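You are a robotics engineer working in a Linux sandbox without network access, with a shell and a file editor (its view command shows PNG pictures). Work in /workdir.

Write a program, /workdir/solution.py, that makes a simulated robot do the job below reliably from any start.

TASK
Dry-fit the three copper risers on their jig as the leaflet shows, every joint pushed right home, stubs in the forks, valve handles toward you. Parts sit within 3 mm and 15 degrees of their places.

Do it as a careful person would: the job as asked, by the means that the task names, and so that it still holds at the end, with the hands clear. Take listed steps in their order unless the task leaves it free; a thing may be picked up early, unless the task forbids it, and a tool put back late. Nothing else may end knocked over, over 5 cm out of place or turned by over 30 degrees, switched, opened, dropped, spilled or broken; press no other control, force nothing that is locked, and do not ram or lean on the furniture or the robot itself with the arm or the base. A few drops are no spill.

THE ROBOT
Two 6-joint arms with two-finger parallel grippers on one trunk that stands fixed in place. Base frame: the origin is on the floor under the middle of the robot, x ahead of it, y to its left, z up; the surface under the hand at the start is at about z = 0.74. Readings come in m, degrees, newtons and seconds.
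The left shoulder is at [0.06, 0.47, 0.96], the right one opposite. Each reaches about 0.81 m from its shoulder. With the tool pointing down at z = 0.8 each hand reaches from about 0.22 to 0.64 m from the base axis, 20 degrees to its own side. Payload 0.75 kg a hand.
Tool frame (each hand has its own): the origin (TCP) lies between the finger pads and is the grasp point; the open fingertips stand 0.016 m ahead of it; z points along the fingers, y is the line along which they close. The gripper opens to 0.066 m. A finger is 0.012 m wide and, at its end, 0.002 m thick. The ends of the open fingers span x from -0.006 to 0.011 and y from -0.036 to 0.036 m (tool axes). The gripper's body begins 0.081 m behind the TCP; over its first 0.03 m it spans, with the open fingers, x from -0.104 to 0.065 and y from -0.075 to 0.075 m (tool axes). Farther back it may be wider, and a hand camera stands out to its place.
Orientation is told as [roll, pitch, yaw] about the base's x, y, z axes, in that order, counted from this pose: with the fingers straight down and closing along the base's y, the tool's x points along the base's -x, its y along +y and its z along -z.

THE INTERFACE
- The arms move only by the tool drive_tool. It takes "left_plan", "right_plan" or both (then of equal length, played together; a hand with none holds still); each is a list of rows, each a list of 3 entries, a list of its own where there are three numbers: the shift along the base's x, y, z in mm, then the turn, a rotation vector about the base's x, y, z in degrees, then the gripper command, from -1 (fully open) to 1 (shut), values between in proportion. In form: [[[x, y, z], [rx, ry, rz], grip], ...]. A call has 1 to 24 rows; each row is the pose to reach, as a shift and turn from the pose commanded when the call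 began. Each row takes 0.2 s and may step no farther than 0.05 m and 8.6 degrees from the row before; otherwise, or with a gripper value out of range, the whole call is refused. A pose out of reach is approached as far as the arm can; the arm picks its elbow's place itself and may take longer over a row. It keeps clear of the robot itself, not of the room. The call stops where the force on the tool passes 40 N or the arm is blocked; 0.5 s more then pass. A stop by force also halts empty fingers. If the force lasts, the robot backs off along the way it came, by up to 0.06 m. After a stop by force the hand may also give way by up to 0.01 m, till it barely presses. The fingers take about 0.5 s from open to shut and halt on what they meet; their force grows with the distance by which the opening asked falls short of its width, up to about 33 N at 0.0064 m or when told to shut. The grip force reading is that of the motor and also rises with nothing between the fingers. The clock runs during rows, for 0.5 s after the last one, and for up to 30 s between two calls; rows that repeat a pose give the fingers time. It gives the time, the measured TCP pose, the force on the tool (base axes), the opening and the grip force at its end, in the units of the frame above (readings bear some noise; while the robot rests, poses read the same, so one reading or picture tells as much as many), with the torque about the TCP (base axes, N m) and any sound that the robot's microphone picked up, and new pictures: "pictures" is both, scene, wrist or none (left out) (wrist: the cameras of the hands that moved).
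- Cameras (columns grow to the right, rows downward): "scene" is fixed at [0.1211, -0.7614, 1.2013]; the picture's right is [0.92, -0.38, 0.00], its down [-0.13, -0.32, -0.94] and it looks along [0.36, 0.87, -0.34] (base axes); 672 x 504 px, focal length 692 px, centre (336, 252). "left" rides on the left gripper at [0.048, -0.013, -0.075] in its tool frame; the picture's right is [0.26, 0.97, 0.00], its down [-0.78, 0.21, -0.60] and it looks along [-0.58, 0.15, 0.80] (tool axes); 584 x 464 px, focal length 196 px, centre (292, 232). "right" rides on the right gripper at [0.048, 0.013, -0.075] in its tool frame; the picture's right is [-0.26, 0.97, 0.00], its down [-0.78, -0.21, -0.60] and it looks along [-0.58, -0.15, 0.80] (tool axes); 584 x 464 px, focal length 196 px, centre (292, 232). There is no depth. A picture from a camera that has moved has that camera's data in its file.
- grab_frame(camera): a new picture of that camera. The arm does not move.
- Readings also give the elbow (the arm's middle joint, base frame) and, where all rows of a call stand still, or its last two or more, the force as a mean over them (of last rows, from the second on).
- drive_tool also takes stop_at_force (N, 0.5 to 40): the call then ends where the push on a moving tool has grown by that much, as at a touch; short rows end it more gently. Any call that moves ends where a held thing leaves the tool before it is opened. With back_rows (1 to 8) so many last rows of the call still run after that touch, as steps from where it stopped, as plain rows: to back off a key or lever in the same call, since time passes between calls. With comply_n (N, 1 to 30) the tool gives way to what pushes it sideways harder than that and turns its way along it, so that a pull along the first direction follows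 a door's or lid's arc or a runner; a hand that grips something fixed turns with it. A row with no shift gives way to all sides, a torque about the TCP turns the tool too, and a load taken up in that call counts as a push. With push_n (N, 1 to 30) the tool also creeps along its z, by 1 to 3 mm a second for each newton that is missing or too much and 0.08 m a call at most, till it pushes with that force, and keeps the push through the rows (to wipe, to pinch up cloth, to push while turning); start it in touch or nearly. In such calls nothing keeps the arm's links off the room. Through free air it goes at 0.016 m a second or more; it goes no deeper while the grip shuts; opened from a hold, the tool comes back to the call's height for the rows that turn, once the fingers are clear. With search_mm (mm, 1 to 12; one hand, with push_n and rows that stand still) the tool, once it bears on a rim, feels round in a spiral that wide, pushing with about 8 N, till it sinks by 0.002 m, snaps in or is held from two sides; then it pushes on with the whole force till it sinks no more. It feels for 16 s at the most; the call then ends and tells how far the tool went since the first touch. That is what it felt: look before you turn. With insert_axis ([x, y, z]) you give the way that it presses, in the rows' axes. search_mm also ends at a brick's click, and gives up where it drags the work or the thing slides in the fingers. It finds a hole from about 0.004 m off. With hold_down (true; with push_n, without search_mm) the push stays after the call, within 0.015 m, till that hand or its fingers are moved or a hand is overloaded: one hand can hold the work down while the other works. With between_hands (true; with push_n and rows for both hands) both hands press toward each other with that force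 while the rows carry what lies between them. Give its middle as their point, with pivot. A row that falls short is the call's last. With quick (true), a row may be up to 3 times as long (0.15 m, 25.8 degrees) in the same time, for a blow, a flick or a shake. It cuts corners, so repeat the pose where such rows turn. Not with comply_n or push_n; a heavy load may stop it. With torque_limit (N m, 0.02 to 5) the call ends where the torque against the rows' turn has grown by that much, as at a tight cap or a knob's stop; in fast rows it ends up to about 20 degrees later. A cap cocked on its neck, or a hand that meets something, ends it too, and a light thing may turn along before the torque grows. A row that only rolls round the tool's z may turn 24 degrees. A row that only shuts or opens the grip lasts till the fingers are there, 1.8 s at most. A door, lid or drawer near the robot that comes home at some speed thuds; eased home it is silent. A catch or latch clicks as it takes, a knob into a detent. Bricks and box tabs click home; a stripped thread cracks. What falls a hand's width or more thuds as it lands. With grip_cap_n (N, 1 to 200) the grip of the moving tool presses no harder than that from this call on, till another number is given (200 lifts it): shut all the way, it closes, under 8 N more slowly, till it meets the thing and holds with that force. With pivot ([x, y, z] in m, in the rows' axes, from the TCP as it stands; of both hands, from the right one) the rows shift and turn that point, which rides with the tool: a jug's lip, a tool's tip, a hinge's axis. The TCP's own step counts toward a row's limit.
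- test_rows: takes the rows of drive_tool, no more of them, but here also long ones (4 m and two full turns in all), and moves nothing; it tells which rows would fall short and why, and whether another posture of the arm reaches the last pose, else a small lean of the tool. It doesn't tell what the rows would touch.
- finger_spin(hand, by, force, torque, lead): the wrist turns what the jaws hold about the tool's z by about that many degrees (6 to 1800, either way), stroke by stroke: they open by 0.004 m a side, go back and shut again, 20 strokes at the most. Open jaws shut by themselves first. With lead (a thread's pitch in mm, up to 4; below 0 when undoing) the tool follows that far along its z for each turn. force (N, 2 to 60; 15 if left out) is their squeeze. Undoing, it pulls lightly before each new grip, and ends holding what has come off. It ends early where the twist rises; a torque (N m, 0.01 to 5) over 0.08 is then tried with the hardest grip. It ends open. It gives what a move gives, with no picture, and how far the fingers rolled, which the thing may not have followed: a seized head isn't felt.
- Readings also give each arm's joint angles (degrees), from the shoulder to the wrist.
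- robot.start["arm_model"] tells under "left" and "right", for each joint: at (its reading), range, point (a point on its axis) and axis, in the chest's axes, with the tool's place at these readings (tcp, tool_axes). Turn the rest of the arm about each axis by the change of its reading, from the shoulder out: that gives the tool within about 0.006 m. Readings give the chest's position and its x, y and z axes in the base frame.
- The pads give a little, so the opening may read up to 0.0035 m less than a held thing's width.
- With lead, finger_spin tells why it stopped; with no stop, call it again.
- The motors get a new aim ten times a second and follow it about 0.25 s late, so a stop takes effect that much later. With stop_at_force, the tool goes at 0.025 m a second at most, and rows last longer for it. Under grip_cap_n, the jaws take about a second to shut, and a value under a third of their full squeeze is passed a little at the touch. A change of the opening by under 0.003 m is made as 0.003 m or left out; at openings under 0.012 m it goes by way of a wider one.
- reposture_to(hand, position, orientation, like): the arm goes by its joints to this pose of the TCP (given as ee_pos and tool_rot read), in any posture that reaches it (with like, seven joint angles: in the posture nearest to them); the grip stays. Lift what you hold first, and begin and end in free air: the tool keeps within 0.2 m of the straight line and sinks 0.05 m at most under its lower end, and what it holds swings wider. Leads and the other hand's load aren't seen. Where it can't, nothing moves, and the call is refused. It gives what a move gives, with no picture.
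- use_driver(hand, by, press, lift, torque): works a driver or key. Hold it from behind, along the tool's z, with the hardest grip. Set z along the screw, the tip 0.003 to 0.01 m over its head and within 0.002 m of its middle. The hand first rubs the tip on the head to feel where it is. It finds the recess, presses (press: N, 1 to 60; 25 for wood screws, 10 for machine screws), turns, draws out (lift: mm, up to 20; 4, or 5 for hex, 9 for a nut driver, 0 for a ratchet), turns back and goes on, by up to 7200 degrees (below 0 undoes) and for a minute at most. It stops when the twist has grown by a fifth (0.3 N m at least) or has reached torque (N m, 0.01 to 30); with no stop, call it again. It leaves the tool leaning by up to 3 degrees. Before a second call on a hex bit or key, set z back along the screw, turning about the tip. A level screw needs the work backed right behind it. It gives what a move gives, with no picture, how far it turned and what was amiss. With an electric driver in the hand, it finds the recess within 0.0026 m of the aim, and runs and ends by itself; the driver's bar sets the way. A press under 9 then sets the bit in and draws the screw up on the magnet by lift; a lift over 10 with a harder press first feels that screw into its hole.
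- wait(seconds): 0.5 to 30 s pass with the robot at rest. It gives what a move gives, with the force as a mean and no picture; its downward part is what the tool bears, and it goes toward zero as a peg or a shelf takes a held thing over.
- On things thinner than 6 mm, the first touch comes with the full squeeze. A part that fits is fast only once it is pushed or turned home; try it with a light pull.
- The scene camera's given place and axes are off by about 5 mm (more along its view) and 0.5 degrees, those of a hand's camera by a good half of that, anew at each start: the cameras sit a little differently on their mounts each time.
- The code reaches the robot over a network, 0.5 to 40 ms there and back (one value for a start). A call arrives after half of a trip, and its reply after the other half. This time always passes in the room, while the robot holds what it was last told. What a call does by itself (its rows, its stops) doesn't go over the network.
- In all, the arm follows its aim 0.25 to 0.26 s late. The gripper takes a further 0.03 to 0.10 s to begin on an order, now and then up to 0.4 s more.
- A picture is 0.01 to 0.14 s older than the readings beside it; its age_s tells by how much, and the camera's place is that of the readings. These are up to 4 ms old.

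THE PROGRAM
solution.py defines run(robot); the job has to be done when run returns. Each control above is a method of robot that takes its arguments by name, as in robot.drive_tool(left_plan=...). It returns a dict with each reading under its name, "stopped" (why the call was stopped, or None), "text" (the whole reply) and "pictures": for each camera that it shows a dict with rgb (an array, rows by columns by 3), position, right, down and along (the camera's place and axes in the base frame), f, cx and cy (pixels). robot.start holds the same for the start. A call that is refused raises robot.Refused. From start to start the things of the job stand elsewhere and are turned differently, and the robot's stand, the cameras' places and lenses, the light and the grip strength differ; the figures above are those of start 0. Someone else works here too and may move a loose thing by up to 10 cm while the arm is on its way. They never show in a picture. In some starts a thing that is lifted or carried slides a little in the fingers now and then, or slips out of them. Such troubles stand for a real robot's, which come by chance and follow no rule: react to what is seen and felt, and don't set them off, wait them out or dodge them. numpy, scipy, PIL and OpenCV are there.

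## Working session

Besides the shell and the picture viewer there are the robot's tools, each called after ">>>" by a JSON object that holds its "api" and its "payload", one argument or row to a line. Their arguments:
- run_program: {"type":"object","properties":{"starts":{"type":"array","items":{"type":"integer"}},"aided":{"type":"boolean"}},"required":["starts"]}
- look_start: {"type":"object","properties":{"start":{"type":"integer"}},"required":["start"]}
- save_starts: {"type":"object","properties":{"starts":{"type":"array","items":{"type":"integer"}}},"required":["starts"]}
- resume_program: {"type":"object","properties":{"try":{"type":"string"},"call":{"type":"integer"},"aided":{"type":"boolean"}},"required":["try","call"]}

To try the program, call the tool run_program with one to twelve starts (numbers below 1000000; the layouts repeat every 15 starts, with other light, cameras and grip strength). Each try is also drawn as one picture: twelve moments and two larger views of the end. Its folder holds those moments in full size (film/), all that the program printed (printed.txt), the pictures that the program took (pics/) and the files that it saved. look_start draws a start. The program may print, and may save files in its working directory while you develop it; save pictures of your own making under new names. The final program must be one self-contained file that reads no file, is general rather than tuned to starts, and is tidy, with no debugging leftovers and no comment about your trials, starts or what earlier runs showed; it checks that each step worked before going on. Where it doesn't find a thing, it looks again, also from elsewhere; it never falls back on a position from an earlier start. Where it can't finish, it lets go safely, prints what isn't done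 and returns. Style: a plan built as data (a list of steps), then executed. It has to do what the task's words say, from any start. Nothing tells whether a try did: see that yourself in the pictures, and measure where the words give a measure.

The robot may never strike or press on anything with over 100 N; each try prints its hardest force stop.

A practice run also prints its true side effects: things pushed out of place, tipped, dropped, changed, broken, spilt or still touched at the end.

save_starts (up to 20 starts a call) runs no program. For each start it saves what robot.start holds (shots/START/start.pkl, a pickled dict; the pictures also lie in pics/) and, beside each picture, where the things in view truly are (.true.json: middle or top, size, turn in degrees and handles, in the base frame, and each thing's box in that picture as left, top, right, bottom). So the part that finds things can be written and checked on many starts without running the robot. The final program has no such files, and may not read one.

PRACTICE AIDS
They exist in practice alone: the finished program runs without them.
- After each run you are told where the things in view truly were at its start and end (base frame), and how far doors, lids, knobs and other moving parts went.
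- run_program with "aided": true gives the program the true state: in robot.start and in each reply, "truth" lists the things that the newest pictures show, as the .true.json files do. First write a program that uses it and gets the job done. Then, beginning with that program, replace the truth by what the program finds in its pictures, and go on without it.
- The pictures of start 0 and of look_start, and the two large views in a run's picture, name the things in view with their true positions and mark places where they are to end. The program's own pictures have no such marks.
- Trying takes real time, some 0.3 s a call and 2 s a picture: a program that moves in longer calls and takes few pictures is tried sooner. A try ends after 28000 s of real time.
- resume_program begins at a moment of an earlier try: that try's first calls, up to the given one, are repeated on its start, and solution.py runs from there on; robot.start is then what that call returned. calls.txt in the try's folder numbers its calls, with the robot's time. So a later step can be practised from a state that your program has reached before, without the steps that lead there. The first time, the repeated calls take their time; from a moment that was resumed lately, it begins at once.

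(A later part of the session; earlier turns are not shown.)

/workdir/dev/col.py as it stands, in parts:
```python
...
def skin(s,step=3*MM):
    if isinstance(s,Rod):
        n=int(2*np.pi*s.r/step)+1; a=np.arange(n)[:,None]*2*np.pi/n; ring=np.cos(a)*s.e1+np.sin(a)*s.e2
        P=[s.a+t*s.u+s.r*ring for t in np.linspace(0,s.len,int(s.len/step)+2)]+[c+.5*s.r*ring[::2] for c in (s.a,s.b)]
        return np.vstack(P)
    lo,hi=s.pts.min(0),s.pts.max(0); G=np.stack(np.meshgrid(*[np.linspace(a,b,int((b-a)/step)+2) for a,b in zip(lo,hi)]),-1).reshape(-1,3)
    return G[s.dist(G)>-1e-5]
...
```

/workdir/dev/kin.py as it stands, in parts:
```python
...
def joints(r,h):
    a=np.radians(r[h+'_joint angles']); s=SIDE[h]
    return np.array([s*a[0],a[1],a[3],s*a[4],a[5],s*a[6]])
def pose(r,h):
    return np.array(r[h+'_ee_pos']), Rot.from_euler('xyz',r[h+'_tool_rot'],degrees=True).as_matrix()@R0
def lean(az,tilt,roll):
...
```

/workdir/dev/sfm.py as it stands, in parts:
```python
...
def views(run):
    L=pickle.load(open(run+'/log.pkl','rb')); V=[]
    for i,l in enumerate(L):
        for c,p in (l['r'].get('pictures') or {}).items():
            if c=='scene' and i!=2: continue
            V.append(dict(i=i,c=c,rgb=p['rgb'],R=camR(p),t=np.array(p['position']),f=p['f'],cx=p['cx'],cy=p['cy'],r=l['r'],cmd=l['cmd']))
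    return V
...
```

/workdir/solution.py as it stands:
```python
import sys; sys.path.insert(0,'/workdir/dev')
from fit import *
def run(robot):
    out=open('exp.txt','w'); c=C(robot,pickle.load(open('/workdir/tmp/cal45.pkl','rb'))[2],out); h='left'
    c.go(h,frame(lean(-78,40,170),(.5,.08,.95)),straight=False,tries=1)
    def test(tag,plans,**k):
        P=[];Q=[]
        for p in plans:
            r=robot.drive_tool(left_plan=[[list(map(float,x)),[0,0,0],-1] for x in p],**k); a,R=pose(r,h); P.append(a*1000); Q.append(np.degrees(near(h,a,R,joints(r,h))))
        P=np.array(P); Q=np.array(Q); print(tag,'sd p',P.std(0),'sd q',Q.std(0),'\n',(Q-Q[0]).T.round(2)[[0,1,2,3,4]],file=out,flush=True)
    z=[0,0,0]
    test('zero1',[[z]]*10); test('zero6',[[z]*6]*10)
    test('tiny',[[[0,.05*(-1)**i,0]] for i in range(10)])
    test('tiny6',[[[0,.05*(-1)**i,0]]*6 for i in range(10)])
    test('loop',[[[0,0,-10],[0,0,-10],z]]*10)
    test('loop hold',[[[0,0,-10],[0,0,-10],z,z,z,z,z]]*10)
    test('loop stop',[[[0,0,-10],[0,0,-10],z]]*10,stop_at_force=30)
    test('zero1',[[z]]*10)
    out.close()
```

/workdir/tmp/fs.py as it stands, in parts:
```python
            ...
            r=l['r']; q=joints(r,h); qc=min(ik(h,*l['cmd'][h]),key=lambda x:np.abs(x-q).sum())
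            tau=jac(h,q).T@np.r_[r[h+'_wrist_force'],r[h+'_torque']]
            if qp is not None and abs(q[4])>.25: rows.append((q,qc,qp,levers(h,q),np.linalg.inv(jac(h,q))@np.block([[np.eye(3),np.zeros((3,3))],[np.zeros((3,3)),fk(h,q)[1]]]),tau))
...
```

```bash
cd /workdir
mkdir -p src; cat > src/a_base.py <<'E'
"""Dry-fits the three copper risers on their jig.

Both hands first photograph the bench. The pictures calibrate the arms and give the places of the jig, the
leaflet and the parts. Then the steps in PLAN are done in turn: one hand brings a part to its joint, the other
hand's camera measures part and joint, and the part is eased in, pushed home and checked in new pictures.

Lengths are in metres and angles in radians, except in the tables of shapes (mm) and where a name says degrees.
"""
import itertools

import cv2
import numpy as np
from scipy import ndimage, sparse
from scipy.linalg import block_diag
from scipy.sparse.linalg import spsolve
from scipy.spatial import ConvexHull
from scipy.spatial.transform import Rotation

MM, DEG = 1e-3, np.pi / 180
X, Y, Z = np.eye(3)
RNG = np.random.default_rng(0)


class Trouble(Exception):
    """A step did not work out."""


# ---------------------------------------------------------------- frames

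def norm(v):
    return np.linalg.norm(v, axis=-1)


def unit(v):
    return v / np.maximum(norm(v), 1e-12)[..., None]


def turn(axis, angle):
    """Rotation matrices about a coordinate axis (0, 1 or 2)."""
    c, s = np.cos(angle), np.sin(angle)
    i, j = (axis + 1) % 3, (axis + 2) % 3
    R = np.zeros(np.shape(angle) + (3, 3))
    R[..., axis, axis], R[..., i, i], R[..., j, j], R[..., j, i], R[..., i, j] = 1, c, c, s, -s
    return R


def from_rotvec(w):
    return Rotation.from_rotvec(w).as_matrix()


def to_rotvec(R):
    return Rotation.from_matrix(R).as_rotvec()


def frame(R=np.eye(3), p=(0, 0, 0)):
    T = np.zeros(np.broadcast_shapes(np.shape(R)[:-2], np.shape(p)[:-1]) + (4, 4))
    T[..., :3, :3], T[..., :3, 3], T[..., 3, 3] = R, p, 1
    return T


def shift(p):
    return frame(p=p)


def inv(T):
    R = np.swapaxes(T[..., :3, :3], -1, -2)
    return frame(R, -(R @ T[..., :3, 3:])[..., 0])


def apply(T, points):
    return np.asarray(points) @ T[:3, :3].T + T[:3, 3]


def twisted(T, x):
    """T shifted by x[:3] and turned about its own origin by x[3:]."""
    return frame(from_rotvec(x[3:]) @ T[:3, :3], T[:3, 3] + x[:3])


def twist_between(A, B):
    return np.r_[B[:3, 3] - A[:3, 3], to_rotvec(B[:3, :3] @ A[:3, :3].T)]


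def angle_between(a, b):
    return np.arccos(np.clip((unit(a) * unit(b)).sum(-1), -1, 1))


def swing(a, b):
    """The least rotation that takes direction a to direction b."""
    return from_rotvec(unit(np.cross(a, b)) * angle_between(a, b))


def grid(*axes):
    return [a.ravel() for a in np.meshgrid(*axes, indexing="ij")]


def leaning(azimuth, tilt, roll):
    """Tool axes that lean from straight down toward an azimuth. Roll 0 has the camera under the fingers."""
    return turn(2, azimuth) @ turn(1, -tilt) @ np.diag([-1.0, 1, -1]) @ turn(2, roll)


# ---------------------------------------------------------------- arm kinematics

UPPER, FORE, HAND, CRANK = np.hypot(0.3, 0.06), 0.3, 0.1997, np.arctan2(0.06, 0.3)
FLANGE = turn(1, np.pi / 2)
LOWEST = np.radians([-120, -80, 14, -172, 10, -172])
HIGHEST = np.radians([120, 80, 165, 172, 120, 172])


def chain(shoulder, q):
    """Tool frame, and a point and the direction of each joint's axis."""
    q = np.moveaxis(q, -1, 0)
    waist = turn(2, q[0])
    elbow = shoulder + (waist @ turn(1, q[1] + CRANK))[..., 2] * UPPER
    fore = waist @ turn(1, q[1] + q[2] - np.pi / 2) @ turn(0, q[3])
    wrist = elbow + fore[..., 0] * FORE
    hand = fore @ turn(1, q[4]) @ turn(0, q[5])
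    base = shoulder + 0 * elbow
    points = np.stack([base, base, elbow, wrist, wrist, wrist], -2)
    axes = np.stack([waist[..., 2], waist[..., 1], waist[..., 1], fore[..., 0], fore[..., 1], hand[..., 0]], -2)
    return frame(hand @ FLANGE, wrist + hand[..., 0] * HAND), points, axes


def inverse(shoulder, T):
    """Joint angles for tool frames, with the wrist bent the positive way; NaN out of reach."""
    w = T[..., :3, 3] - T[..., :3, 2] * HAND - shoulder
    cosine = (norm(w) ** 2 - UPPER ** 2 - FORE ** 2) / (2 * UPPER * FORE)
    bend = np.arccos(np.where(np.abs(cosine) < 1, cosine, np.nan))
    waist = np.arctan2(w[..., 1], w[..., 0])
    lift = np.arctan2(norm(w[..., :2]), w[..., 2]) - np.arctan2(FORE * np.sin(bend), UPPER + FORE * cosine)
    M = turn(1, np.pi / 2 - lift - bend) @ turn(2, -waist) @ T[..., :3, :3] @ FLANGE.T
    return np.stack([waist, lift - CRANK, bend + CRANK, np.arctan2(M[..., 1, 0], -M[..., 2, 0]),
                     np.arccos(M[..., 0, 0].clip(-1, 1)), np.arctan2(M[..., 0, 1], M[..., 0, 2])], -1)


def strain(q):
    """How awkward postures are: 0 well inside the joints' ranges, infinite outside."""
    room = np.nan_to_num(np.minimum(q - LOWEST, HIGHEST - q), nan=-1) / DEG
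    cost = (np.clip(1 - room / [20, 15, 30, 15, 15, 15], 0, 1) ** 2).sum(-1)
    return np.where(room.min(-1) > 0, cost, np.inf)
E
cat > src/b_shapes.py <<'E'


# ---------------------------------------------------------------- solids
# A solid tells its distance from points, whether it hides them, and its outline as seen from an eye.

class Rod:
    """A cylinder from a to b. `lines` names its visible edges: s sides, a and b rims, A and B bores."""

    def __init__(self, a, b, diameter, lines="sab", bore=0):
        self.a, self.b, self.lines = np.array(a) * MM, np.array(b) * MM, lines
        self.radius, self.bore, self.length = diameter * MM / 2, bore * MM / 2, norm(self.b - self.a)
        self.axis = unit(self.b - self.a)
        self.across = swing(Z, self.axis)[:, :2].T
        ring = self.ring(self.radius, 3.5 * MM)
        stations = np.linspace(self.a, self.b, int(self.length / (3.5 * MM)) + 2)
        self.skin = np.vstack([c + self.radius * ring for c in stations]
                              + [c + self.radius / 2 * ring[::3] for c in (self.a, self.b)])

    def ring(self, radius, step):
        t = np.linspace(0, 2 * np.pi, max(8, int(2 * np.pi * radius / step)), endpoint=False)
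        return np.c_[np.cos(t), np.sin(t)] @ self.across

    def distance(self, points):
        d = points - self.a
        along = d @ self.axis
        side = np.sqrt(np.maximum((d * d).sum(-1) - along ** 2, 0)) - self.radius
        end = np.abs(along - self.length / 2) - self.length / 2
        return np.minimum(np.maximum(side, end), 0) + np.hypot(np.maximum(side, 0), np.maximum(end, 0))

    def hides(self, points, eye, grow):
        o, d = points - self.a, eye - points
        o_along, d_along = o @ self.axis, d @ self.axis + 1e-12
        o, d = o - o_along[..., None] * self.axis, d - d_along[..., None] * self.axis
        a, b, c = (d * d).sum(-1) + 1e-15, (o * d).sum(-1), (o * o).sum(-1) - (self.radius + grow) ** 2
        root = np.sqrt(np.maximum(b * b - a * c, 0))
        t0, t1 = (-grow - o_along) / d_along, (self.length + grow - o_along) / d_along
        enter = np.maximum((-b - root) / a, np.minimum(t0, t1))
        leave = np.minimum((-b + root) / a, np.maximum(t0, t1))
        return np.maximum(enter, 0) < np.minimum(leave, 1)

    def outline(self, eye, step):
        """Pairs of points on the edges and the edges' directions there."""
        toward = eye - self.a - (eye - self.a) @ self.axis * self.axis
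        if "s" in self.lines and norm(toward) > 1.2 * self.radius:
            c, toward = self.radius / norm(toward), unit(toward)
            n = max(2, int(self.length / step))
            spine = self.a + np.outer((np.arange(n) + 0.5) / n, self.b - self.a)
            for sign in (1, -1):
                out = c * toward + sign * np.sqrt(1 - c * c) * np.cross(self.axis, toward)
                yield spine + self.radius * out, np.tile(self.axis, (n, 1))
        for key in self.lines.replace("s", ""):
            radius = self.radius if key.islower() else self.bore
            ring = self.ring(radius, step)
            yield (self.a if key in "aA" else self.b) + radius * ring, np.cross(self.axis, ring)


class Hull:
    """The convex hull of some corners."""

    def __init__(self, corners, lines=True):
        self.corners, self.lines = np.array(corners, float) * MM, lines
        hull = ConvexHull(self.corners)
        self.planes = np.unique(hull.equations.round(7), axis=0)
        self.edges = [self.corners[np.delete(hull.simplices[i], k)]
                      for i, others in enumerate(hull.neighbors) for k, j in enumerate(others)
                      if i < j and hull.equations[i, :3] @ hull.equations[j, :3] < 0.95]
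        self.skin = np.vstack([np.linspace(a, b, int(norm(b - a) / (4 * MM)) + 2) for a, b in self.edges])

    def distance(self, points):
        return (self.planes[:, :3] @ points.T + self.planes[:, 3:]).max(0)

    def hides(self, points, eye, grow):
        height = points @ self.planes[:, :3].T + self.planes[:, 3] - grow
        slope = (eye - points) @ self.planes[:, :3].T + 1e-12
        t = -height / slope
        return np.where(slope < 0, t, 0).max(-1).clip(0) < np.where(slope > 0, t, 1).min(-1).clip(max=1)

    def outline(self, eye, step):
        for a, b in self.edges if self.lines else ():
            n = int(norm(b - a) / step)
            if n:
                yield a + np.outer((np.arange(n) + 0.5) / n, b - a), np.tile(unit(b - a), (n, 1))


def box(xs, ys, zs, lines=True):
    return Hull(list(itertools.product(xs, ys, zs)), lines)


def upright(z0, z1, diameter, lines="sab", bore=0, y=0):
    return Rod((0, y, z0), (0, y, z1), diameter, lines, bore)


class Shape:
    """A union of solids."""

    def __init__(self, *solids):
        self.solids = solids
        self.skin = np.vstack([s.skin for s in solids])
        self.middle = (self.skin.min(0) + self.skin.max(0)) / 2
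        self.radius = norm(self.skin - self.middle).max()

    def distance(self, points):
        return np.min([s.distance(points) for s in self.solids], axis=0)

    def hides(self, T, points, eye, grow):
        back = inv(T)
        points, eye = apply(back, points), apply(back, eye)
        ray = unit(points - eye)
        near = norm(np.cross(self.middle - eye, ray)) < self.radius + 3 * MM
        if near.any():
            eye = np.broadcast_to(eye, points.shape)[near]
            near[near] = np.any([s.hides(points[near], eye, grow) for s in self.solids], axis=0)
        return near

    def outline(self, T, eye, step):
        eye = apply(inv(T), eye)
        points, directions = zip(*[line for s in self.solids for line in s.outline(eye, step)])
        return apply(T, np.vstack(points)), np.vstack(directions) @ T[:3, :3].T


class Thing:
    """A shape at a place."""

    def __init__(self, name, shape, T):
        self.name, self.shape, self.T = name, shape, T

    @property
    def middle(self):
        return apply(self.T, self.shape.middle)


# ---------------------------------------------------------------- the gripper (tool frame, mm)

FINGERS = {sign: Shape(Hull([(x * k, sign * y, z) for k in (1, -1) for x, ys, z in (
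    (5.3, (0.8, 3), 16), (28, (6.6, 27), -50), (20, (8, 27), -76)) for y in ys])) for sign in (1, -1)}
PALM = Shape(box((-25, 25), (-75, 75), (-100, -76)), box((25, 65), (-28, 28), (-105, -68)),
             box((-110, -25), (-22, 22), (-140, -85)), box((-35, 35), (-40, 40), (-235, -100)))
PALM_CORNERS = np.vstack([s.corners for s in PALM.solids])
OPEN = 0.066

# ---------------------------------------------------------------- the kit (mm)
# A part's origin is the middle of the end that goes on first, and it goes on along its -z.

SOCKET, PIPE, BORE, SLEEVE = 12.7, 15.9, 14.0, 17.3
RISERS = {"hot": 80, "cold": 0, "return": -80}
COLLAR, BOARD = 22, 18


def jig_shape():
    solids = [box((-80, 35), (-120, 120), (-BOARD, 0))]
    for y in RISERS.values():
        solids += [upright(0, 4, 48, "b", y=y), upright(4, COLLAR, 22.3, "sbB", 16, y=y),
                   box((-50, -46), (y - 14, y + 14), (0, 79)),
                   box((-50, -46), (y - 14, y - 9), (79, 94)), box((-50, -46), (y + 9, y + 14), (79, 94))]
    return Shape(*solids)


def tube_shape(length):
    return Shape(upright(0, length, PIPE, "sabAB", BORE))


def tee_shape():
    return Shape(upright(0, SOCKET, SLEEVE, "sa"), upright(SOCKET, 50 - SOCKET, 16.2, "s"),
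                 upright(50 - SOCKET, 50, SLEEVE, "sb"), Rod((0, 0, 25), (SOCKET - 25, 0, 25), 16.2, "s"),
                 Rod((SOCKET - 25, 0, 25), (-25, 0, 25), SLEEVE, "sb"))


def elbow_shape(leg=28.5):
    t, r = np.linspace(0, np.pi / 2, 5), leg - SOCKET
    bend = np.c_[r * np.cos(t) - r, 0 * t, SOCKET + r * np.sin(t)]
    return Shape(upright(0, SOCKET, SLEEVE, "sa"), Rod((-r, 0, leg), (-leg, 0, leg), SLEEVE, "sb"),
                 *[Rod(a, b, 16.2, "s") for a, b in zip(bend, bend[1:])])


def valve_shape():
    return Shape(upright(0, 13, 22, "sa"), upright(13, 36, 27, ""), upright(36, 49, 22, "sbB", 16),
                 box((-33, -16), (-7, 7), (17.5, 31.5)), box((-34, -21), (-3, 3), (4.5, 44.5)))


def arrester_shape():
    return Shape(upright(0, 20, PIPE, "sa"), upright(20, 25, 21, ""), upright(25, 40, 26, "sb"),
                 upright(40, 56, 26, "sb"), upright(56, 69, 26, "s"), upright(69, 75, 23, ""),
                 upright(75, 80, 15, ""))


JIG = jig_shape()
E
cat > src/c_arms.py <<'E'


# ---------------------------------------------------------------- driving soft joints

STIFFNESS = np.array([95.0, 265, 250, 52, 130, 30])
MOMENTS = (5.7, 2.3, 0.9)
PARK = np.radians([0, -20, 100, 0, 80, 0])


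class Arm:
    """One arm. `q` is where its joints truly stand, `aim` what the robot has been told, as it counts them."""

    def __init__(self, name, reading):
        self.name, self.sign = name, 1 if name == "right" else -1
        self.shoulder = np.array([0.06, -0.47 * self.sign, 0.96])
        self.offset, self.mount = np.zeros(6), np.zeros(6)
        self.friction = np.radians([0.25, 0.8, 0.45, 0.06, 0.05, 0.3])
        self.doubt = np.tile(np.diag([0.5, 0.1]) ** 2 * DEG ** 2, (6, 1, 1))
        self.opening, self.held, self.grip = OPEN, None, None
        self.read(reading)
        self.aim = self.counted - self.sag(self.counted)

    def read(self, reading):
        def get(key):
            return np.array(reading[f"{self.name}_{key}"], float)

        coarse = np.radians(get("joint angles"))[[0, 1, 3, 4, 5, 6]] * [self.sign, 1, 1, self.sign, 1, self.sign]
        R = Rotation.from_euler("xyz", get("tool_rot"), degrees=True).as_matrix() @ leaning(0, 0, 0)
        self.read_pose = frame(R, get("ee_pos"))
        self.counted = coarse
        J = self.jacobian(coarse) / np.array([0.1 * MM] * 3 + [0.04 * DEG] * 3)[:, None]
        miss = twist_between(self.pose(coarse), self.read_pose) / np.array([0.1 * MM] * 3 + [0.04 * DEG] * 3)
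        self.counted = coarse + np.linalg.solve(J.T @ J + np.eye(6) / (0.04 * DEG) ** 2, J.T @ miss)
        self.width, self.force = float(get("width")), get("wrist_force")

    @property
    def q(self):
        return self.counted + self.offset

    def pose(self, q=None):
        return chain(self.shoulder, self.q if q is None else q)[0]

    def solve(self, T):
        return inverse(self.shoulder, T)

    def jacobian(self, q, point=(0, 0, 0)):
        T, points, axes = chain(self.shoulder, q)
        return np.vstack([np.cross(axes, apply(T, point) - points).T, axes.T])

    def sag(self, q):
        """How far the arm's weight bends each joint."""
        T, points, axes = chain(self.shoulder, q)
        links = (points[..., 2, :] - points[..., 1, :], points[..., 3, :] - points[..., 2, :], T[..., :3, 2])
        return sum(moment * (axes * np.cross(unit(link), -Z)[..., None, :]).sum(-1) * (np.arange(6) < joints)
                   for link, moment, joints in zip(links, MOMENTS, (2, 3, 6))) / STIFFNESS

    def line(self, T, start=None):
        """Postures along the straight line to the tool frame T."""
        q = self.q if start is None else start
        A = self.pose(q)
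        x = twist_between(A, T)
        n = int(max(norm(x[:3]) / (8 * MM), norm(x[3:]) / (4 * DEG))) + 1
        path = self.solve(np.array([twisted(A, x * (i + 1) / n) for i in range(n)]))
        if not np.abs(np.diff(np.vstack([q, path]), axis=0)).max() < 45 * DEG:
            raise Trouble(f"the {self.name} arm cannot follow a straight line there")
        return path

    def trim(self, T, point, axis=Z, slack=0.3 * MM):
        """A posture close by that puts a point of the tool as T does. Stiff joints stay put where they can."""
        across = np.eye(3) - np.outer(axis, axis)
        W = block_diag(across / (0.25 * MM) + np.outer(axis, axis) / slack, np.eye(3) / (0.8 * DEG))
        options = []
        for moving in itertools.product((False, True), repeat=3):
            q, use = self.q, np.array(moving + (True,) * 3)
            for _ in range(3):
                A = self.pose(q)
                miss = W @ np.r_[apply(T, point) - apply(A, point), twist_between(A, T)[3:]]
                J = (W @ self.jacobian(q, point))[:, use]
                damping = 1 / (8 * DEG) ** 2
                step = np.linalg.solve(J.T @ J + damping * np.eye(use.sum()), J.T @ miss + damping * (self.q - q)[use])
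                q[use] += step
            options.append((((miss - J @ step) ** 2).sum() + np.dot(moving, (1, 1, 2)), q))
        return min(options, key=lambda option: option[0])[1]

    def schedule(self, path, pace, push):
        """Aims that make the joints follow a path against their friction and exert a force at its end."""
        knots = np.vstack([self.q, path])
        count = (np.abs(np.diff(knots, axis=0)).max(1) / (2 * DEG)).astype(int) + 1
        fine = np.vstack([knots[:1]] + [np.linspace(a, b, n + 1)[1:] for a, b, n in zip(knots, knots[1:], count)])
        T = self.pose(fine)
        steps = np.max([norm(np.diff(T[:, :3, 3], axis=0)) / pace,
                        norm(to_rotvec(T[1:, :3, :3] @ np.swapaxes(T[:-1, :3, :3], 1, 2))) / min(7 * DEG, pace / 0.15),
                        np.abs(np.diff(fine, axis=0)).max(1) / (10 * DEG)], axis=0)
        s = np.r_[0, np.cumsum(steps + 1e-9)]
        n = int(s[-1]) + 2
        speed = np.minimum(np.minimum(np.arange(1, n + 1) / 1.5, np.arange(n, 0, -1) / 2.5), 1)
        at = np.cumsum(speed) / speed.sum() * s[-1]
        rows = np.stack([np.interp(at, s, column) for column in fine.T], 1)
        moves = np.diff(np.vstack([self.q, rows]), axis=0)
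        ways, way = [], np.zeros(6)
        for move in moves:
            way = np.where(np.abs(move) > 1e-5, np.sign(move), way)
            ways.append(way)
        way = way * (np.ptp(fine, axis=0) > 0.02 * DEG)
        ways = np.array(ways) * np.abs(way)
        extra = self.aim + self.sag(self.counted) - self.counted
        aims = []

        def add(q, wanted, rate):
            nonlocal extra
            gap = wanted - extra
            extra = extra + gap / max(1, np.abs(gap).max() / rate)
            aims.append(q - self.offset - self.sag(q - self.offset) + extra)
            return np.abs(gap).max() > rate

        load = 0 if push is None else self.jacobian(rows[-1], push[1])[:3].T @ push[0] / STIFFNESS
        while pace < 20 * MM and add(self.q, self.friction * ways[0] + load, 0.5 * DEG):
            pass
        for q, sense in zip(rows, ways):
            add(q, self.friction * sense + load, 0.8 * DEG)
        while add(rows[-1], self.friction * way + load, 0.5 * DEG):
            pass
        return np.array(aims), way

    def learn(self, start, goal, way):
        """After a free move: correct the record of the aim and of the friction by where the joints came to rest."""
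        drift = 0.06 * DEG + 0.01 * min(np.abs(goal - start).max(), 30 * DEG)
        self.doubt[:, 0, 0] += drift ** 2
        for j in np.nonzero(way)[0]:
            miss = self.q[j] - goal[j]
            if abs(self.q[j] - start[j]) > 0.06 * DEG or miss * way[j] < -0.1 * DEG:
                h = np.array([1, -way[j]])
                gain = self.doubt[j] @ h / (h @ self.doubt[j] @ h + (0.12 * DEG) ** 2)
                self.doubt[j] -= np.outer(gain, h @ self.doubt[j])
                self.aim[j] += gain[0] * miss
                self.friction[j] = np.clip(self.friction[j] + gain[1] * np.clip(miss, -0.5 * DEG, 0.5 * DEG), 0, 1.6 * DEG)
        rest = self.counted - self.sag(self.counted)
        self.aim = np.clip(self.aim, rest - self.friction - 0.3 * DEG, rest + self.friction + 0.3 * DEG)


class Body:
    """Both arms, and the calls that move them."""

    def __init__(self, robot):
        self.robot = robot
        self.left, self.right = self.arms = [Arm(name, robot.start) for name in ("left", "right")]

    def other(self, arm):
        return self.left if arm is self.right else self.right

    def play(self, aims, **options):
        """Send rows of aims; tells why the robot stopped early, if it did."""
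        count = max(map(len, aims.values()))
        for first in range(0, count, 24):
            plans = {}
            for arm, rows in aims.items():
                rows = rows[np.minimum(np.arange(first, min(first + 24, count)), len(rows) - 1)]
                origin, arm.aim = arm.pose(arm.aim), rows[-1].copy()
                twists = [twist_between(origin, T) for T in arm.pose(rows)]
                plans[arm.name + "_plan"] = [[(x[:3] / MM).tolist(), (x[3:] / DEG).tolist(), 1 - 2 * arm.opening / OPEN]
                                             for x in twists]
            reply = self.robot.drive_tool(**plans, **options)
            for arm in self.arms:
                arm.read(reply)
            stop = reply["stopped"] or next((key for key in reply if "out of reach" in key), None)
            if stop:
                for arm in aims:
                    arm.aim = arm.counted - (0 if "measured one" in stop else arm.sag(arm.counted))
                    arm.doubt[:, 0, 0] += (0.5 * DEG) ** 2
                return stop
        return None

    def move(self, paths, pace=30 * MM, push=None, free=True):
        """Follow joint paths at `pace` per row. `push` is a force and the point of the tool that exerts it."""
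        starts = {arm: arm.q for arm in paths}
        plans = {arm: arm.schedule(np.atleast_2d(path), pace, push) for arm, path in paths.items()}
        stop = self.play({arm: aims for arm, (aims, _) in plans.items()})
        if stop:
            raise Trouble(stop)
        for arm, path in paths.items():
            if free and push is None:
                arm.learn(starts[arm], np.atleast_2d(path)[-1], plans[arm][1])

    def set_jaws(self, arm, opening):
        arm.opening = opening
        self.play({arm: np.tile(arm.aim, (2, 1))})
E
cat > build.py <<'E'
import glob,sys
s=''.join(open(f).read() for f in sorted(glob.glob('/workdir/src/[a-z]_*.py')))
open('/workdir/dev/sol.py','w').write(s)
if 'final' in sys.argv: open('/workdir/solution.py','w').write(s)
E
python3 build.py; cat > tmp/a.py <<'E'
import sys,pickle; sys.path.insert(0,'/workdir/dev')
from sol import *
np.set_printoptions(suppress=True,linewidth=200,precision=3)
L=pickle.load(open('runs/010_start6/log.pkl','rb')); a=Arm('left',L[5]['r']); print(a.q/DEG,twist_between(a.pose(),a.read_pose)*1000,(a.solve(a.pose())-a.q)/DEG)
q=a.trim(shift([.001,.001,-.002])@a.pose(),np.zeros(3)); print((q-a.q)/DEG); r,w=a.schedule(q[None],.002,None); print((r-a.aim)/DEG,w)
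r,w=a.schedule(PARK[None],.03,None); T=a.pose(r); print(len(r),norm(np.diff(T[:,:3,3],axis=0)).max(),max(norm(twist_between(x,y)[3:]) for x,y in zip(T,T[1:]))/DEG)
E
python3 tmp/a.py
```

```text
Traceback (most recent call last):
  File "/workdir/tmp/a.py", line 4, in <module>
    L=pickle.load(open('runs/010_start6/log.pkl','rb')); a=Arm('left',L[5]['r']); print(a.q/DEG,twist_between(a.pose(),a.read_pose)*1000,(a.solve(a.pose())-a.q)/DEG)
                                                           ~~~^^^^^^^^^^^^^^^^^^
  File "/workdir/dev/sol.py", line 345, in __init__
    self.read(reading)
    ~~~~~~~~~^^^^^^^^^
  File "/workdir/dev/sol.py", line 352, in read
    coarse = np.radians(get("joint angles"))[[0, 1, 3, 4, 5, 6]] * [self.sign, 1, 1, self.sign, 1, self.sign]
                        ~~~^^^^^^^^^^^^^^^^
  File "/workdir/dev/sol.py", line 350, in get
    return np.array(reading[f"{self.name}_{key}"], float)
                    ~~~~~~~^^^^^^^^^^^^^^^^^^^^^^
KeyError: 'left_joint angles'
```

```bash
cd /workdir; sed -i 's/L\[5\]/L[20]/' tmp/a.py; python3 tmp/a.py; cat > dev/rig.py <<'E'
import pickle,sys,time,traceback
import numpy as np
np.set_printoptions(suppress=True,linewidth=220,precision=2)
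class Spy:
    "logs every call"
    def __init__(s,robot):
        s.robot=robot; s.Refused=robot.Refused; s.start=robot.start
        if 'left_ee_pos' not in s.start: s.start=robot.wait(seconds=.5)
        s.log=[('start',{},s.start)]; s.last=s.start; s.out=open('exp.txt','w')
    def __getattr__(s,name):
        def call(**k):
            r=getattr(s.robot,name)(**k); s.log.append((name,k,r)); s.last=r; return r
        return call
    def say(s,*a): print(f'[{len(s.log)-1}]',*a,file=s.out,flush=True)
    def truth(s,name,p):
        T=[t for t in s.last.get('truth',[]) if name in t['name']]
        if not T: return None
        t=min(T,key=lambda t:np.linalg.norm(np.array(t['centre'])-p)); return t['centre'],t['tilt'],t['yaw']
    def close(s): pickle.dump(s.log,open('log.pkl','wb')); s.out.close()
E
cat > solution.py <<'E'
import sys; sys.path.insert(0,'/workdir/dev')
from sol import *
from rig import *
def run(robot):
    s=Spy(robot); b=Body(s); Yc=pickle.load(open('/workdir/tmp/cal45.pkl','rb'))[2]; a=b.left; a.offset=Yc[1][:6]; a.opening=0
    try:
        tip=apply(inv(a.pose()),a.pose()[:3,3]+[.0025,0,-.0590]); rng=np.random.default_rng(0)
        T0=a.pose(); T0=shift(np.array([.5445,.0805,.7805])-apply(T0,tip))@T0
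        def at(): return (apply(a.pose(),tip)-apply(T0,tip))*1000
        def go(o,z,**k): b.move({a:a.trim(shift(np.r_[o,z]*MM)@T0,tip,slack=1*MM)},pace=2*MM,**k); return at()
        for k in range(36):
            o=rng.uniform(-2.5,2.5,2)*(k>3)
            p=[go(o,6,free=False)[2],go(o,3.5),go(o,1.5),go(o,-1.5,free=False),go(o,-5,free=False)]
            s.say(o,*np.round(p[0:1],1),*[x.round(1) for x in p[1:]],a.force[2],*s.truth('medium',a.pose()[:3,3])[:2])
        s.say(a.friction/DEG)
    finally: s.close()
E
```

```text
[-31.27   46.104  68.74  140.292 -47.042  61.181] [-0.128  0.108  0.083 -0.137 -0.15   0.523] [   0.      -0.       0.    -180.      94.085 -180.   ]
[ 0.     0.143  0.     0.455  0.308 -0.242]
[[ 0.     0.5    0.     0.038  0.031 -0.188]
 [ 0.     0.8    0.     0.06   0.05  -0.3  ]
 [ 0.     0.851  0.     0.225  0.161 -0.386]
 [ 0.     0.912  0.     0.422  0.294 -0.49 ]
 [ 0.     0.942  0.     0.521  0.36  -0.542]
 [ 0.     0.942  0.     0.521  0.36  -0.542]] [ 0.  1.  0.  1.  1. -1.]
38 0.026946846370192915 6.965229708529172
```

>>> {"api": "resume_program", "payload": {
  "try": "008_start6",
  "call": 19,
  "aided": true
}}

```text
start 6: the program ran to its end; ended at 369 s after 180 calls; force stops 0; side effects: rs medium1 is still touched; picture: runs/012_start6/film.png
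truly, at the start (base frame, m): medium cut tube middle [0.408, 0.172, 0.778], turned 90.0 degrees; medium cut tube middle [0.456, 0.218, 0.778], turned 90.0 degrees; medium cut tube middle [0.504, 0.172, 0.778], turned 90.0 degrees; bright copper tee middle [0.29, 0.131, 0.749], turned -154.0 degrees; bright copper tee middle [0.291, -0.084, 0.749], turned 169.0 degrees; bright copper elbow middle [0.38, -0.019, 0.749], turned 176.0 degrees; long cut tube middle [0.538, -0.19, 0.754], turned 0.0 degrees; bright end cap middle [0.546, 0.14, 0.747], turned 58.0 degrees; long cut tube middle [0.49, -0.19, 0.754], turned 0.0 degrees; bright end cap middle [0.433, -0.026, 0.747], turned 80.0 degrees; long cut tube middle [0.442, -0.19, 0.754], turned 0.0 degrees; bright end cap middle [0.425, 0.062, 0.747], turned 7.0 degrees; short cut tube middle [0.306, 0.251, 0.762], turned 70.0 degrees; short cut tube middle [0.437, 0.276, 0.762], turned -10.0 degrees; red-handled ball valve middle [0.385, -0.103, 0.765], turned -90.0 degrees; water hammer arrester middle [0.363, 0.21, 0.78], turned 49.0 degrees
truly, at the end (base frame, m): medium cut tube middle [0.54, 0.09, 0.81], turned 51.0 degrees; medium cut tube middle [0.456, 0.218, 0.778], turned 90.0 degrees; medium cut tube middle [0.504, 0.172, 0.778], turned 90.0 degrees; bright copper tee middle [0.29, 0.131, 0.749], turned -154.0 degrees; bright copper tee middle [0.291, -0.084, 0.749], turned 169.0 degrees; bright copper elbow middle [0.38, -0.019, 0.749], turned 176.0 degrees; long cut tube middle [0.538, -0.19, 0.754], turned 0.0 degrees; bright end cap middle [0.546, 0.14, 0.747], turned 58.0 degrees; long cut tube middle [0.49, -0.19, 0.754], turned 0.0 degrees; bright end cap middle [0.433, -0.026, 0.747],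 turned 80.0 degrees; long cut tube middle [0.442, -0.19, 0.754], turned 0.0 degrees; short cut tube middle [0.306, 0.251, 0.762], turned 70.0 degrees; short cut tube middle [0.437, 0.276, 0.762], turned -10.0 degrees; red-handled ball valve middle [0.385, -0.103, 0.765], turned -90.0 degrees; water hammer arrester middle [0.363, 0.21, 0.78], turned 49.0 degrees; blue-handled ball valve middle [0.283, 0.051, 0.765], turned -115.0 degrees
```

```bash
cd /workdir; R=$(ls -d runs/* | tail -1); cat $R/exp.txt | cut -c1-230
```

```text
[5] [ 0. -0.] 3.4 [0.  2.7 2.1] [-2.1  2.4 -0.3] [-2.1 -0.1 -0.9] [-2.2 -0.5 -0.9] 2.8 [0.541, 0.083, 0.813] 4
[10] [-0. -0.] 1.1 [-3.6  1.4  0.4] [-2.2  0.7  0.2] [-2.   0.7  1.1] [-2.   0.7 -0.6] 2.5 [0.541, 0.084, 0.814] 4
[15] [0. 0.] 1.5 [-3.9  0.4  1.7] [-2.6  1.4 -0.7] [-0.4  0.1 -0.9] [ 0.   0.6 -0.9] 1.9 [0.543, 0.083, 0.813] 4
[20] [0. 0.] 3.6 [-0.6  0.4  3.3] [-1.4  1.3  0.2] [-1.4  0.2 -0.6] [-0.5 -1.  -1. ] 3.0 [0.542, 0.082, 0.813] 5
[25] [0.22 2.18] 7.6 [-2.5  4.   3.6] [0.2 1.3 4.2] [ 1.1  2.5 -0.7] [ 2.1  1.5 -0.9] 4.1 [0.544, 0.085, 0.813] 5
[30] [ 1.58 -2.49] 6.5 [ 3.1 -3.5  6.2] [ 1.8 -1.6  1.8] [ 2.1 -3.4 -0.6] [ 2.7 -4.  -1.6] 5.5 [0.545, 0.08, 0.813] 6
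[35] [ 1.79 -2.33] 2.1 [ 1.4 -1.4  2.4] [ 1.5 -2.   2.3] [ 1.  -3.3 -1.4] [ 3.4 -3.9 -1.6] 3.8 [0.545, 0.08, 0.813] 6
[40] [ 1.15 -1.62] 6.8 [ 1.6 -2.5  3.9] [-0.6 -0.9 -1.1] [ 0.3 -2.1 -1.5] [ 1.  -3.2 -1.6] 4.4 [0.543, 0.081, 0.813] 8
[45] [1.82 0.21] 5.1 [ 3.6 -0.6  5. ] [1.1 0.7 1.4] [ 1.8 -0.7 -0.7] [ 2.6 -1.8 -1.5] 4.2 [0.544, 0.082, 0.813] 8
[50] [-1.   -0.39] 6.9 [ 0.2 -0.6  4.9] [-0.9 -0.7  1.2] [-1.  -0.9 -1.1] [-0.2 -1.9 -1.4] 5.1 [0.542, 0.083, 0.813] 9
[55] [-2.36 -1.88] 4.1 [-2.4 -2.   4.4] [-1.7 -2.2  3.7] [-1.7 -2.2 -0.5] [-1.2 -3.2 -1.5] 5.9 [0.541, 0.082, 0.813] 9
[60] [0.85 0.74] 2.2 [-1.3  1.4  2.3] [-1.1  1.2 -1. ] [ 0.5  0.6 -1.2] [ 1.2 -0.6 -1.3] 5.1 [0.543, 0.084, 0.813] 9
[65] [ 0.58 -0.58] 5.3 [ 1.7 -1.   4.9] [ 2.3 -1.1  3.2] [ 0.9 -0.4 -1.3] [ 1.5 -1.6 -1.5] 6.6 [0.543, 0.084, 0.813] 11
[70] [2.49 2.4 ] 2.7 [2.6 2.4 2.8] [1.9 1.6 1.7] [ 2.9  2.8 -0.9] [ 3.8  1.6 -1. ] 5.2 [0.545, 0.087, 0.814] 12
[75] [0.93 0.75] 4.6 [1.3 1.4 3.3] [ 0.1  1.9 -1.1] [ 0.3  1.7 -1.1] [ 0.8  0.1 -1.2] 4.7 [0.542, 0.086, 0.814] 13
[80] [ 0.94 -0.56] 5.1 [-0.8  0.1  2. ] [1.3 0.4 1.5] [ 1.1 -0.5 -1.3] [ 1.5 -1.8 -1.6] 4.4 [0.543, 0.085, 0.814] 14
[85] [-1.82  1.11] 5.8 [-0.7  1.2  3.6] [-2.5  2.  -0.6] [-1.7  0.9 -1.6] [-1.7  0.8 -5. ] 2.6 [0.539, 0.088, 0.811] 18
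[90] [ 0.13 -0.95] 2.8 [ 1.3 -1.2  4.2] [ 0.7 -2.   3.7] [-1.9 -0.1 -5. ] [-1.2 -0.9 -4.3] 0.1 [0.539, 0.087, 0.811] 19
[95] [-0.07  1.95] 3.9 [-1.4  2.5  3.8] [-1.5  2.8 -1. ] [-0.2  2.3 -3. ] [-0.4  2.9 -7.2] 2.4 [0.54, 0.09, 0.809] 19
[100] [ 2.17 -0.71] 6.0 [ 2.5 -0.4  2.6] [ 2.6 -0.7  1.6] [ 2.2 -0.8 -1.4] [ 3.5 -2.5 -2.5] 2.8 [0.544, 0.086, 0.813] 21
[105] [ 0.36 -0.89] 4.3 [ 1.3 -1.5  5. ] [-0.   0.1  0.1] [-0.  -0.9 -2.2] [ 0.3 -1.1 -4.6] 1.7 [0.541, 0.087, 0.812] 22
[110] [ 0.47 -0.81] 5.8 [ 0.8 -2.3  5.1] [ 1.8 -0.9  2.1] [-0.5 -0.8 -1.7] [ 0.3 -1.3 -6.2] 2.1 [0.541, 0.087, 0.81] 22
[115] [-0.54  1.95] 3.7 [-2.4  2.2  1.8] [-0.7  0.8  2.7] [-0.8  2.7 -2.6] [-0.9  3.1 -6.2] 1.3 [0.54, 0.091, 0.81] 22
[120] [-1.36  0.62] 4.7 [-2.3  1.9  1.4] [-1.   1.3  2. ] [ 0.2 -0.4  0.1] [-0.4 -0.7 -3.6] 2.0 [0.54, 0.088, 0.813] 21
[125] [-2.08  1.66] 6.0 [-3.   1.1  4.2] [-3.6  1.8 -0.1] [-2.4  0.9 -1.3] [-1.3  1.8 -5.5] 1.6 [0.539, 0.09, 0.811] 22
[130] [ 1.44 -1.3 ] 7.7 [-1.  -0.8  0.9] [ 0.7 -1.4  1.2] [ 4.3 -2.4  2.1] [ 3.1 -2.2 -2.5] 4.6 [0.543, 0.086, 0.814] 20
[135] [ 1.88 -2.21] 6.7 [ 3.9 -2.7  5.7] [ 3.2 -2.9  2. ] [ 1.2 -1.9 -0.8] [ 1.3 -1.7 -3.9] 3.1 [0.542, 0.086, 0.813] 22
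[140] [-0.82 -1.75] 6.1 [-3.9 -1.1  0. ] [-0.6 -1.6  1. ] [-1.4 -1.1 -1.3] [ 0.5 -3.1 -2.3] 2.0 [0.541, 0.085, 0.814] 22
[145] [-0.25  1.48] 6.7 [0.2 1.2 5.7] [0.1 1.2 2.7] [ 0.5  1.6 -1.7] [ 0.8  1.  -4.3] 2.8 [0.541, 0.089, 0.812] 22
[150] [-1.35 -2.24] 2.8 [-2.2 -2.   3. ] [-1.8 -2.  -0.8] [-0.2 -2.1 -0.3] [ 0.5 -2.8 -3.2] 2.6 [0.541, 0.086, 0.813] 21
[155] [-0.48 -1.51] 5.5 [ 1.6 -1.3  4.5] [-0.4 -2.1  2.1] [ 1.  -1.7 -1.1] [-0.3 -1.3 -5.2] 1.4 [0.54, 0.087, 0.811] 21
[160] [-2.05  0.4 ] 4.9 [-3.6  0.5  2.9] [-0.8 -0.5  1.4] [-2.1  0.7 -0.8] [-2.8  1.1 -5.3] 2.0 [0.538, 0.089, 0.811] 22
[165] [-1.01  0.86] 6.7 [-1.9  2.1  2.6] [-1.2  1.9  1.5] [-1.2 -0.2 -0.5] [-1.   0.8 -3.5] 1.4 [0.539, 0.089, 0.813] 21
[170] [-1.5   2.21] 4.4 [-0.9  1.2  4. ] [-1.7  2.6  2.3] [-3.7  3.2 -5.4] [-3.   2.  -4.9] 0.2 [0.537, 0.09, 0.812] 21
[175] [-0.67 -1.97] 4.1 [ 0.4 -1.7  2.5] [-1.8 -2.3  2.3] [-4.  -0.9 -5.6] [-0.3 -1.6 -4.5] -0.1 [0.54, 0.087, 0.812] 21
[180] [0.65 2.14] 4.4 [0.5 2.8 2.6] [1.1 2.7 2.1] [ 1.1  2.9 -2.8] [-0.4  2.1 -6.8] 2.0 [0.54, 0.09, 0.81] 21
[180] [0.26 0.81 0.47 0.11 0.08 0.26]
```

```bash
cd /workdir; ls; ls src dev tmp | head -100; cat build.py
```

```text
build.py
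dev
pics
runs
shots
solution.py
src
start0
tmp
dev:
__pycache__
cal.py
cal45.py
col.py
ctl.py
dims.py
fit.py
fiterr.py
fitsag.py
geo.py
kin.py
load.py
mont.py
mv.py
ortho.py
rig.py
sfm.py
sol.py

src:
a_base.py
b_shapes.py
c_arms.py

tmp:
a.py
cal45.pkl
fs.py
lay.png
leaf.png
lst.py
m.png
m2.png
scenes0.png
scenes1.png
scenes2.png
scenes3.png
work.png
import glob,sys
s=''.join(open(f).read() for f in sorted(glob.glob('/workdir/src/[a-z]_*.py')))
open('/workdir/dev/sol.py','w').write(s)
if 'final' in sys.argv: open('/workdir/solution.py','w').write(s)
```

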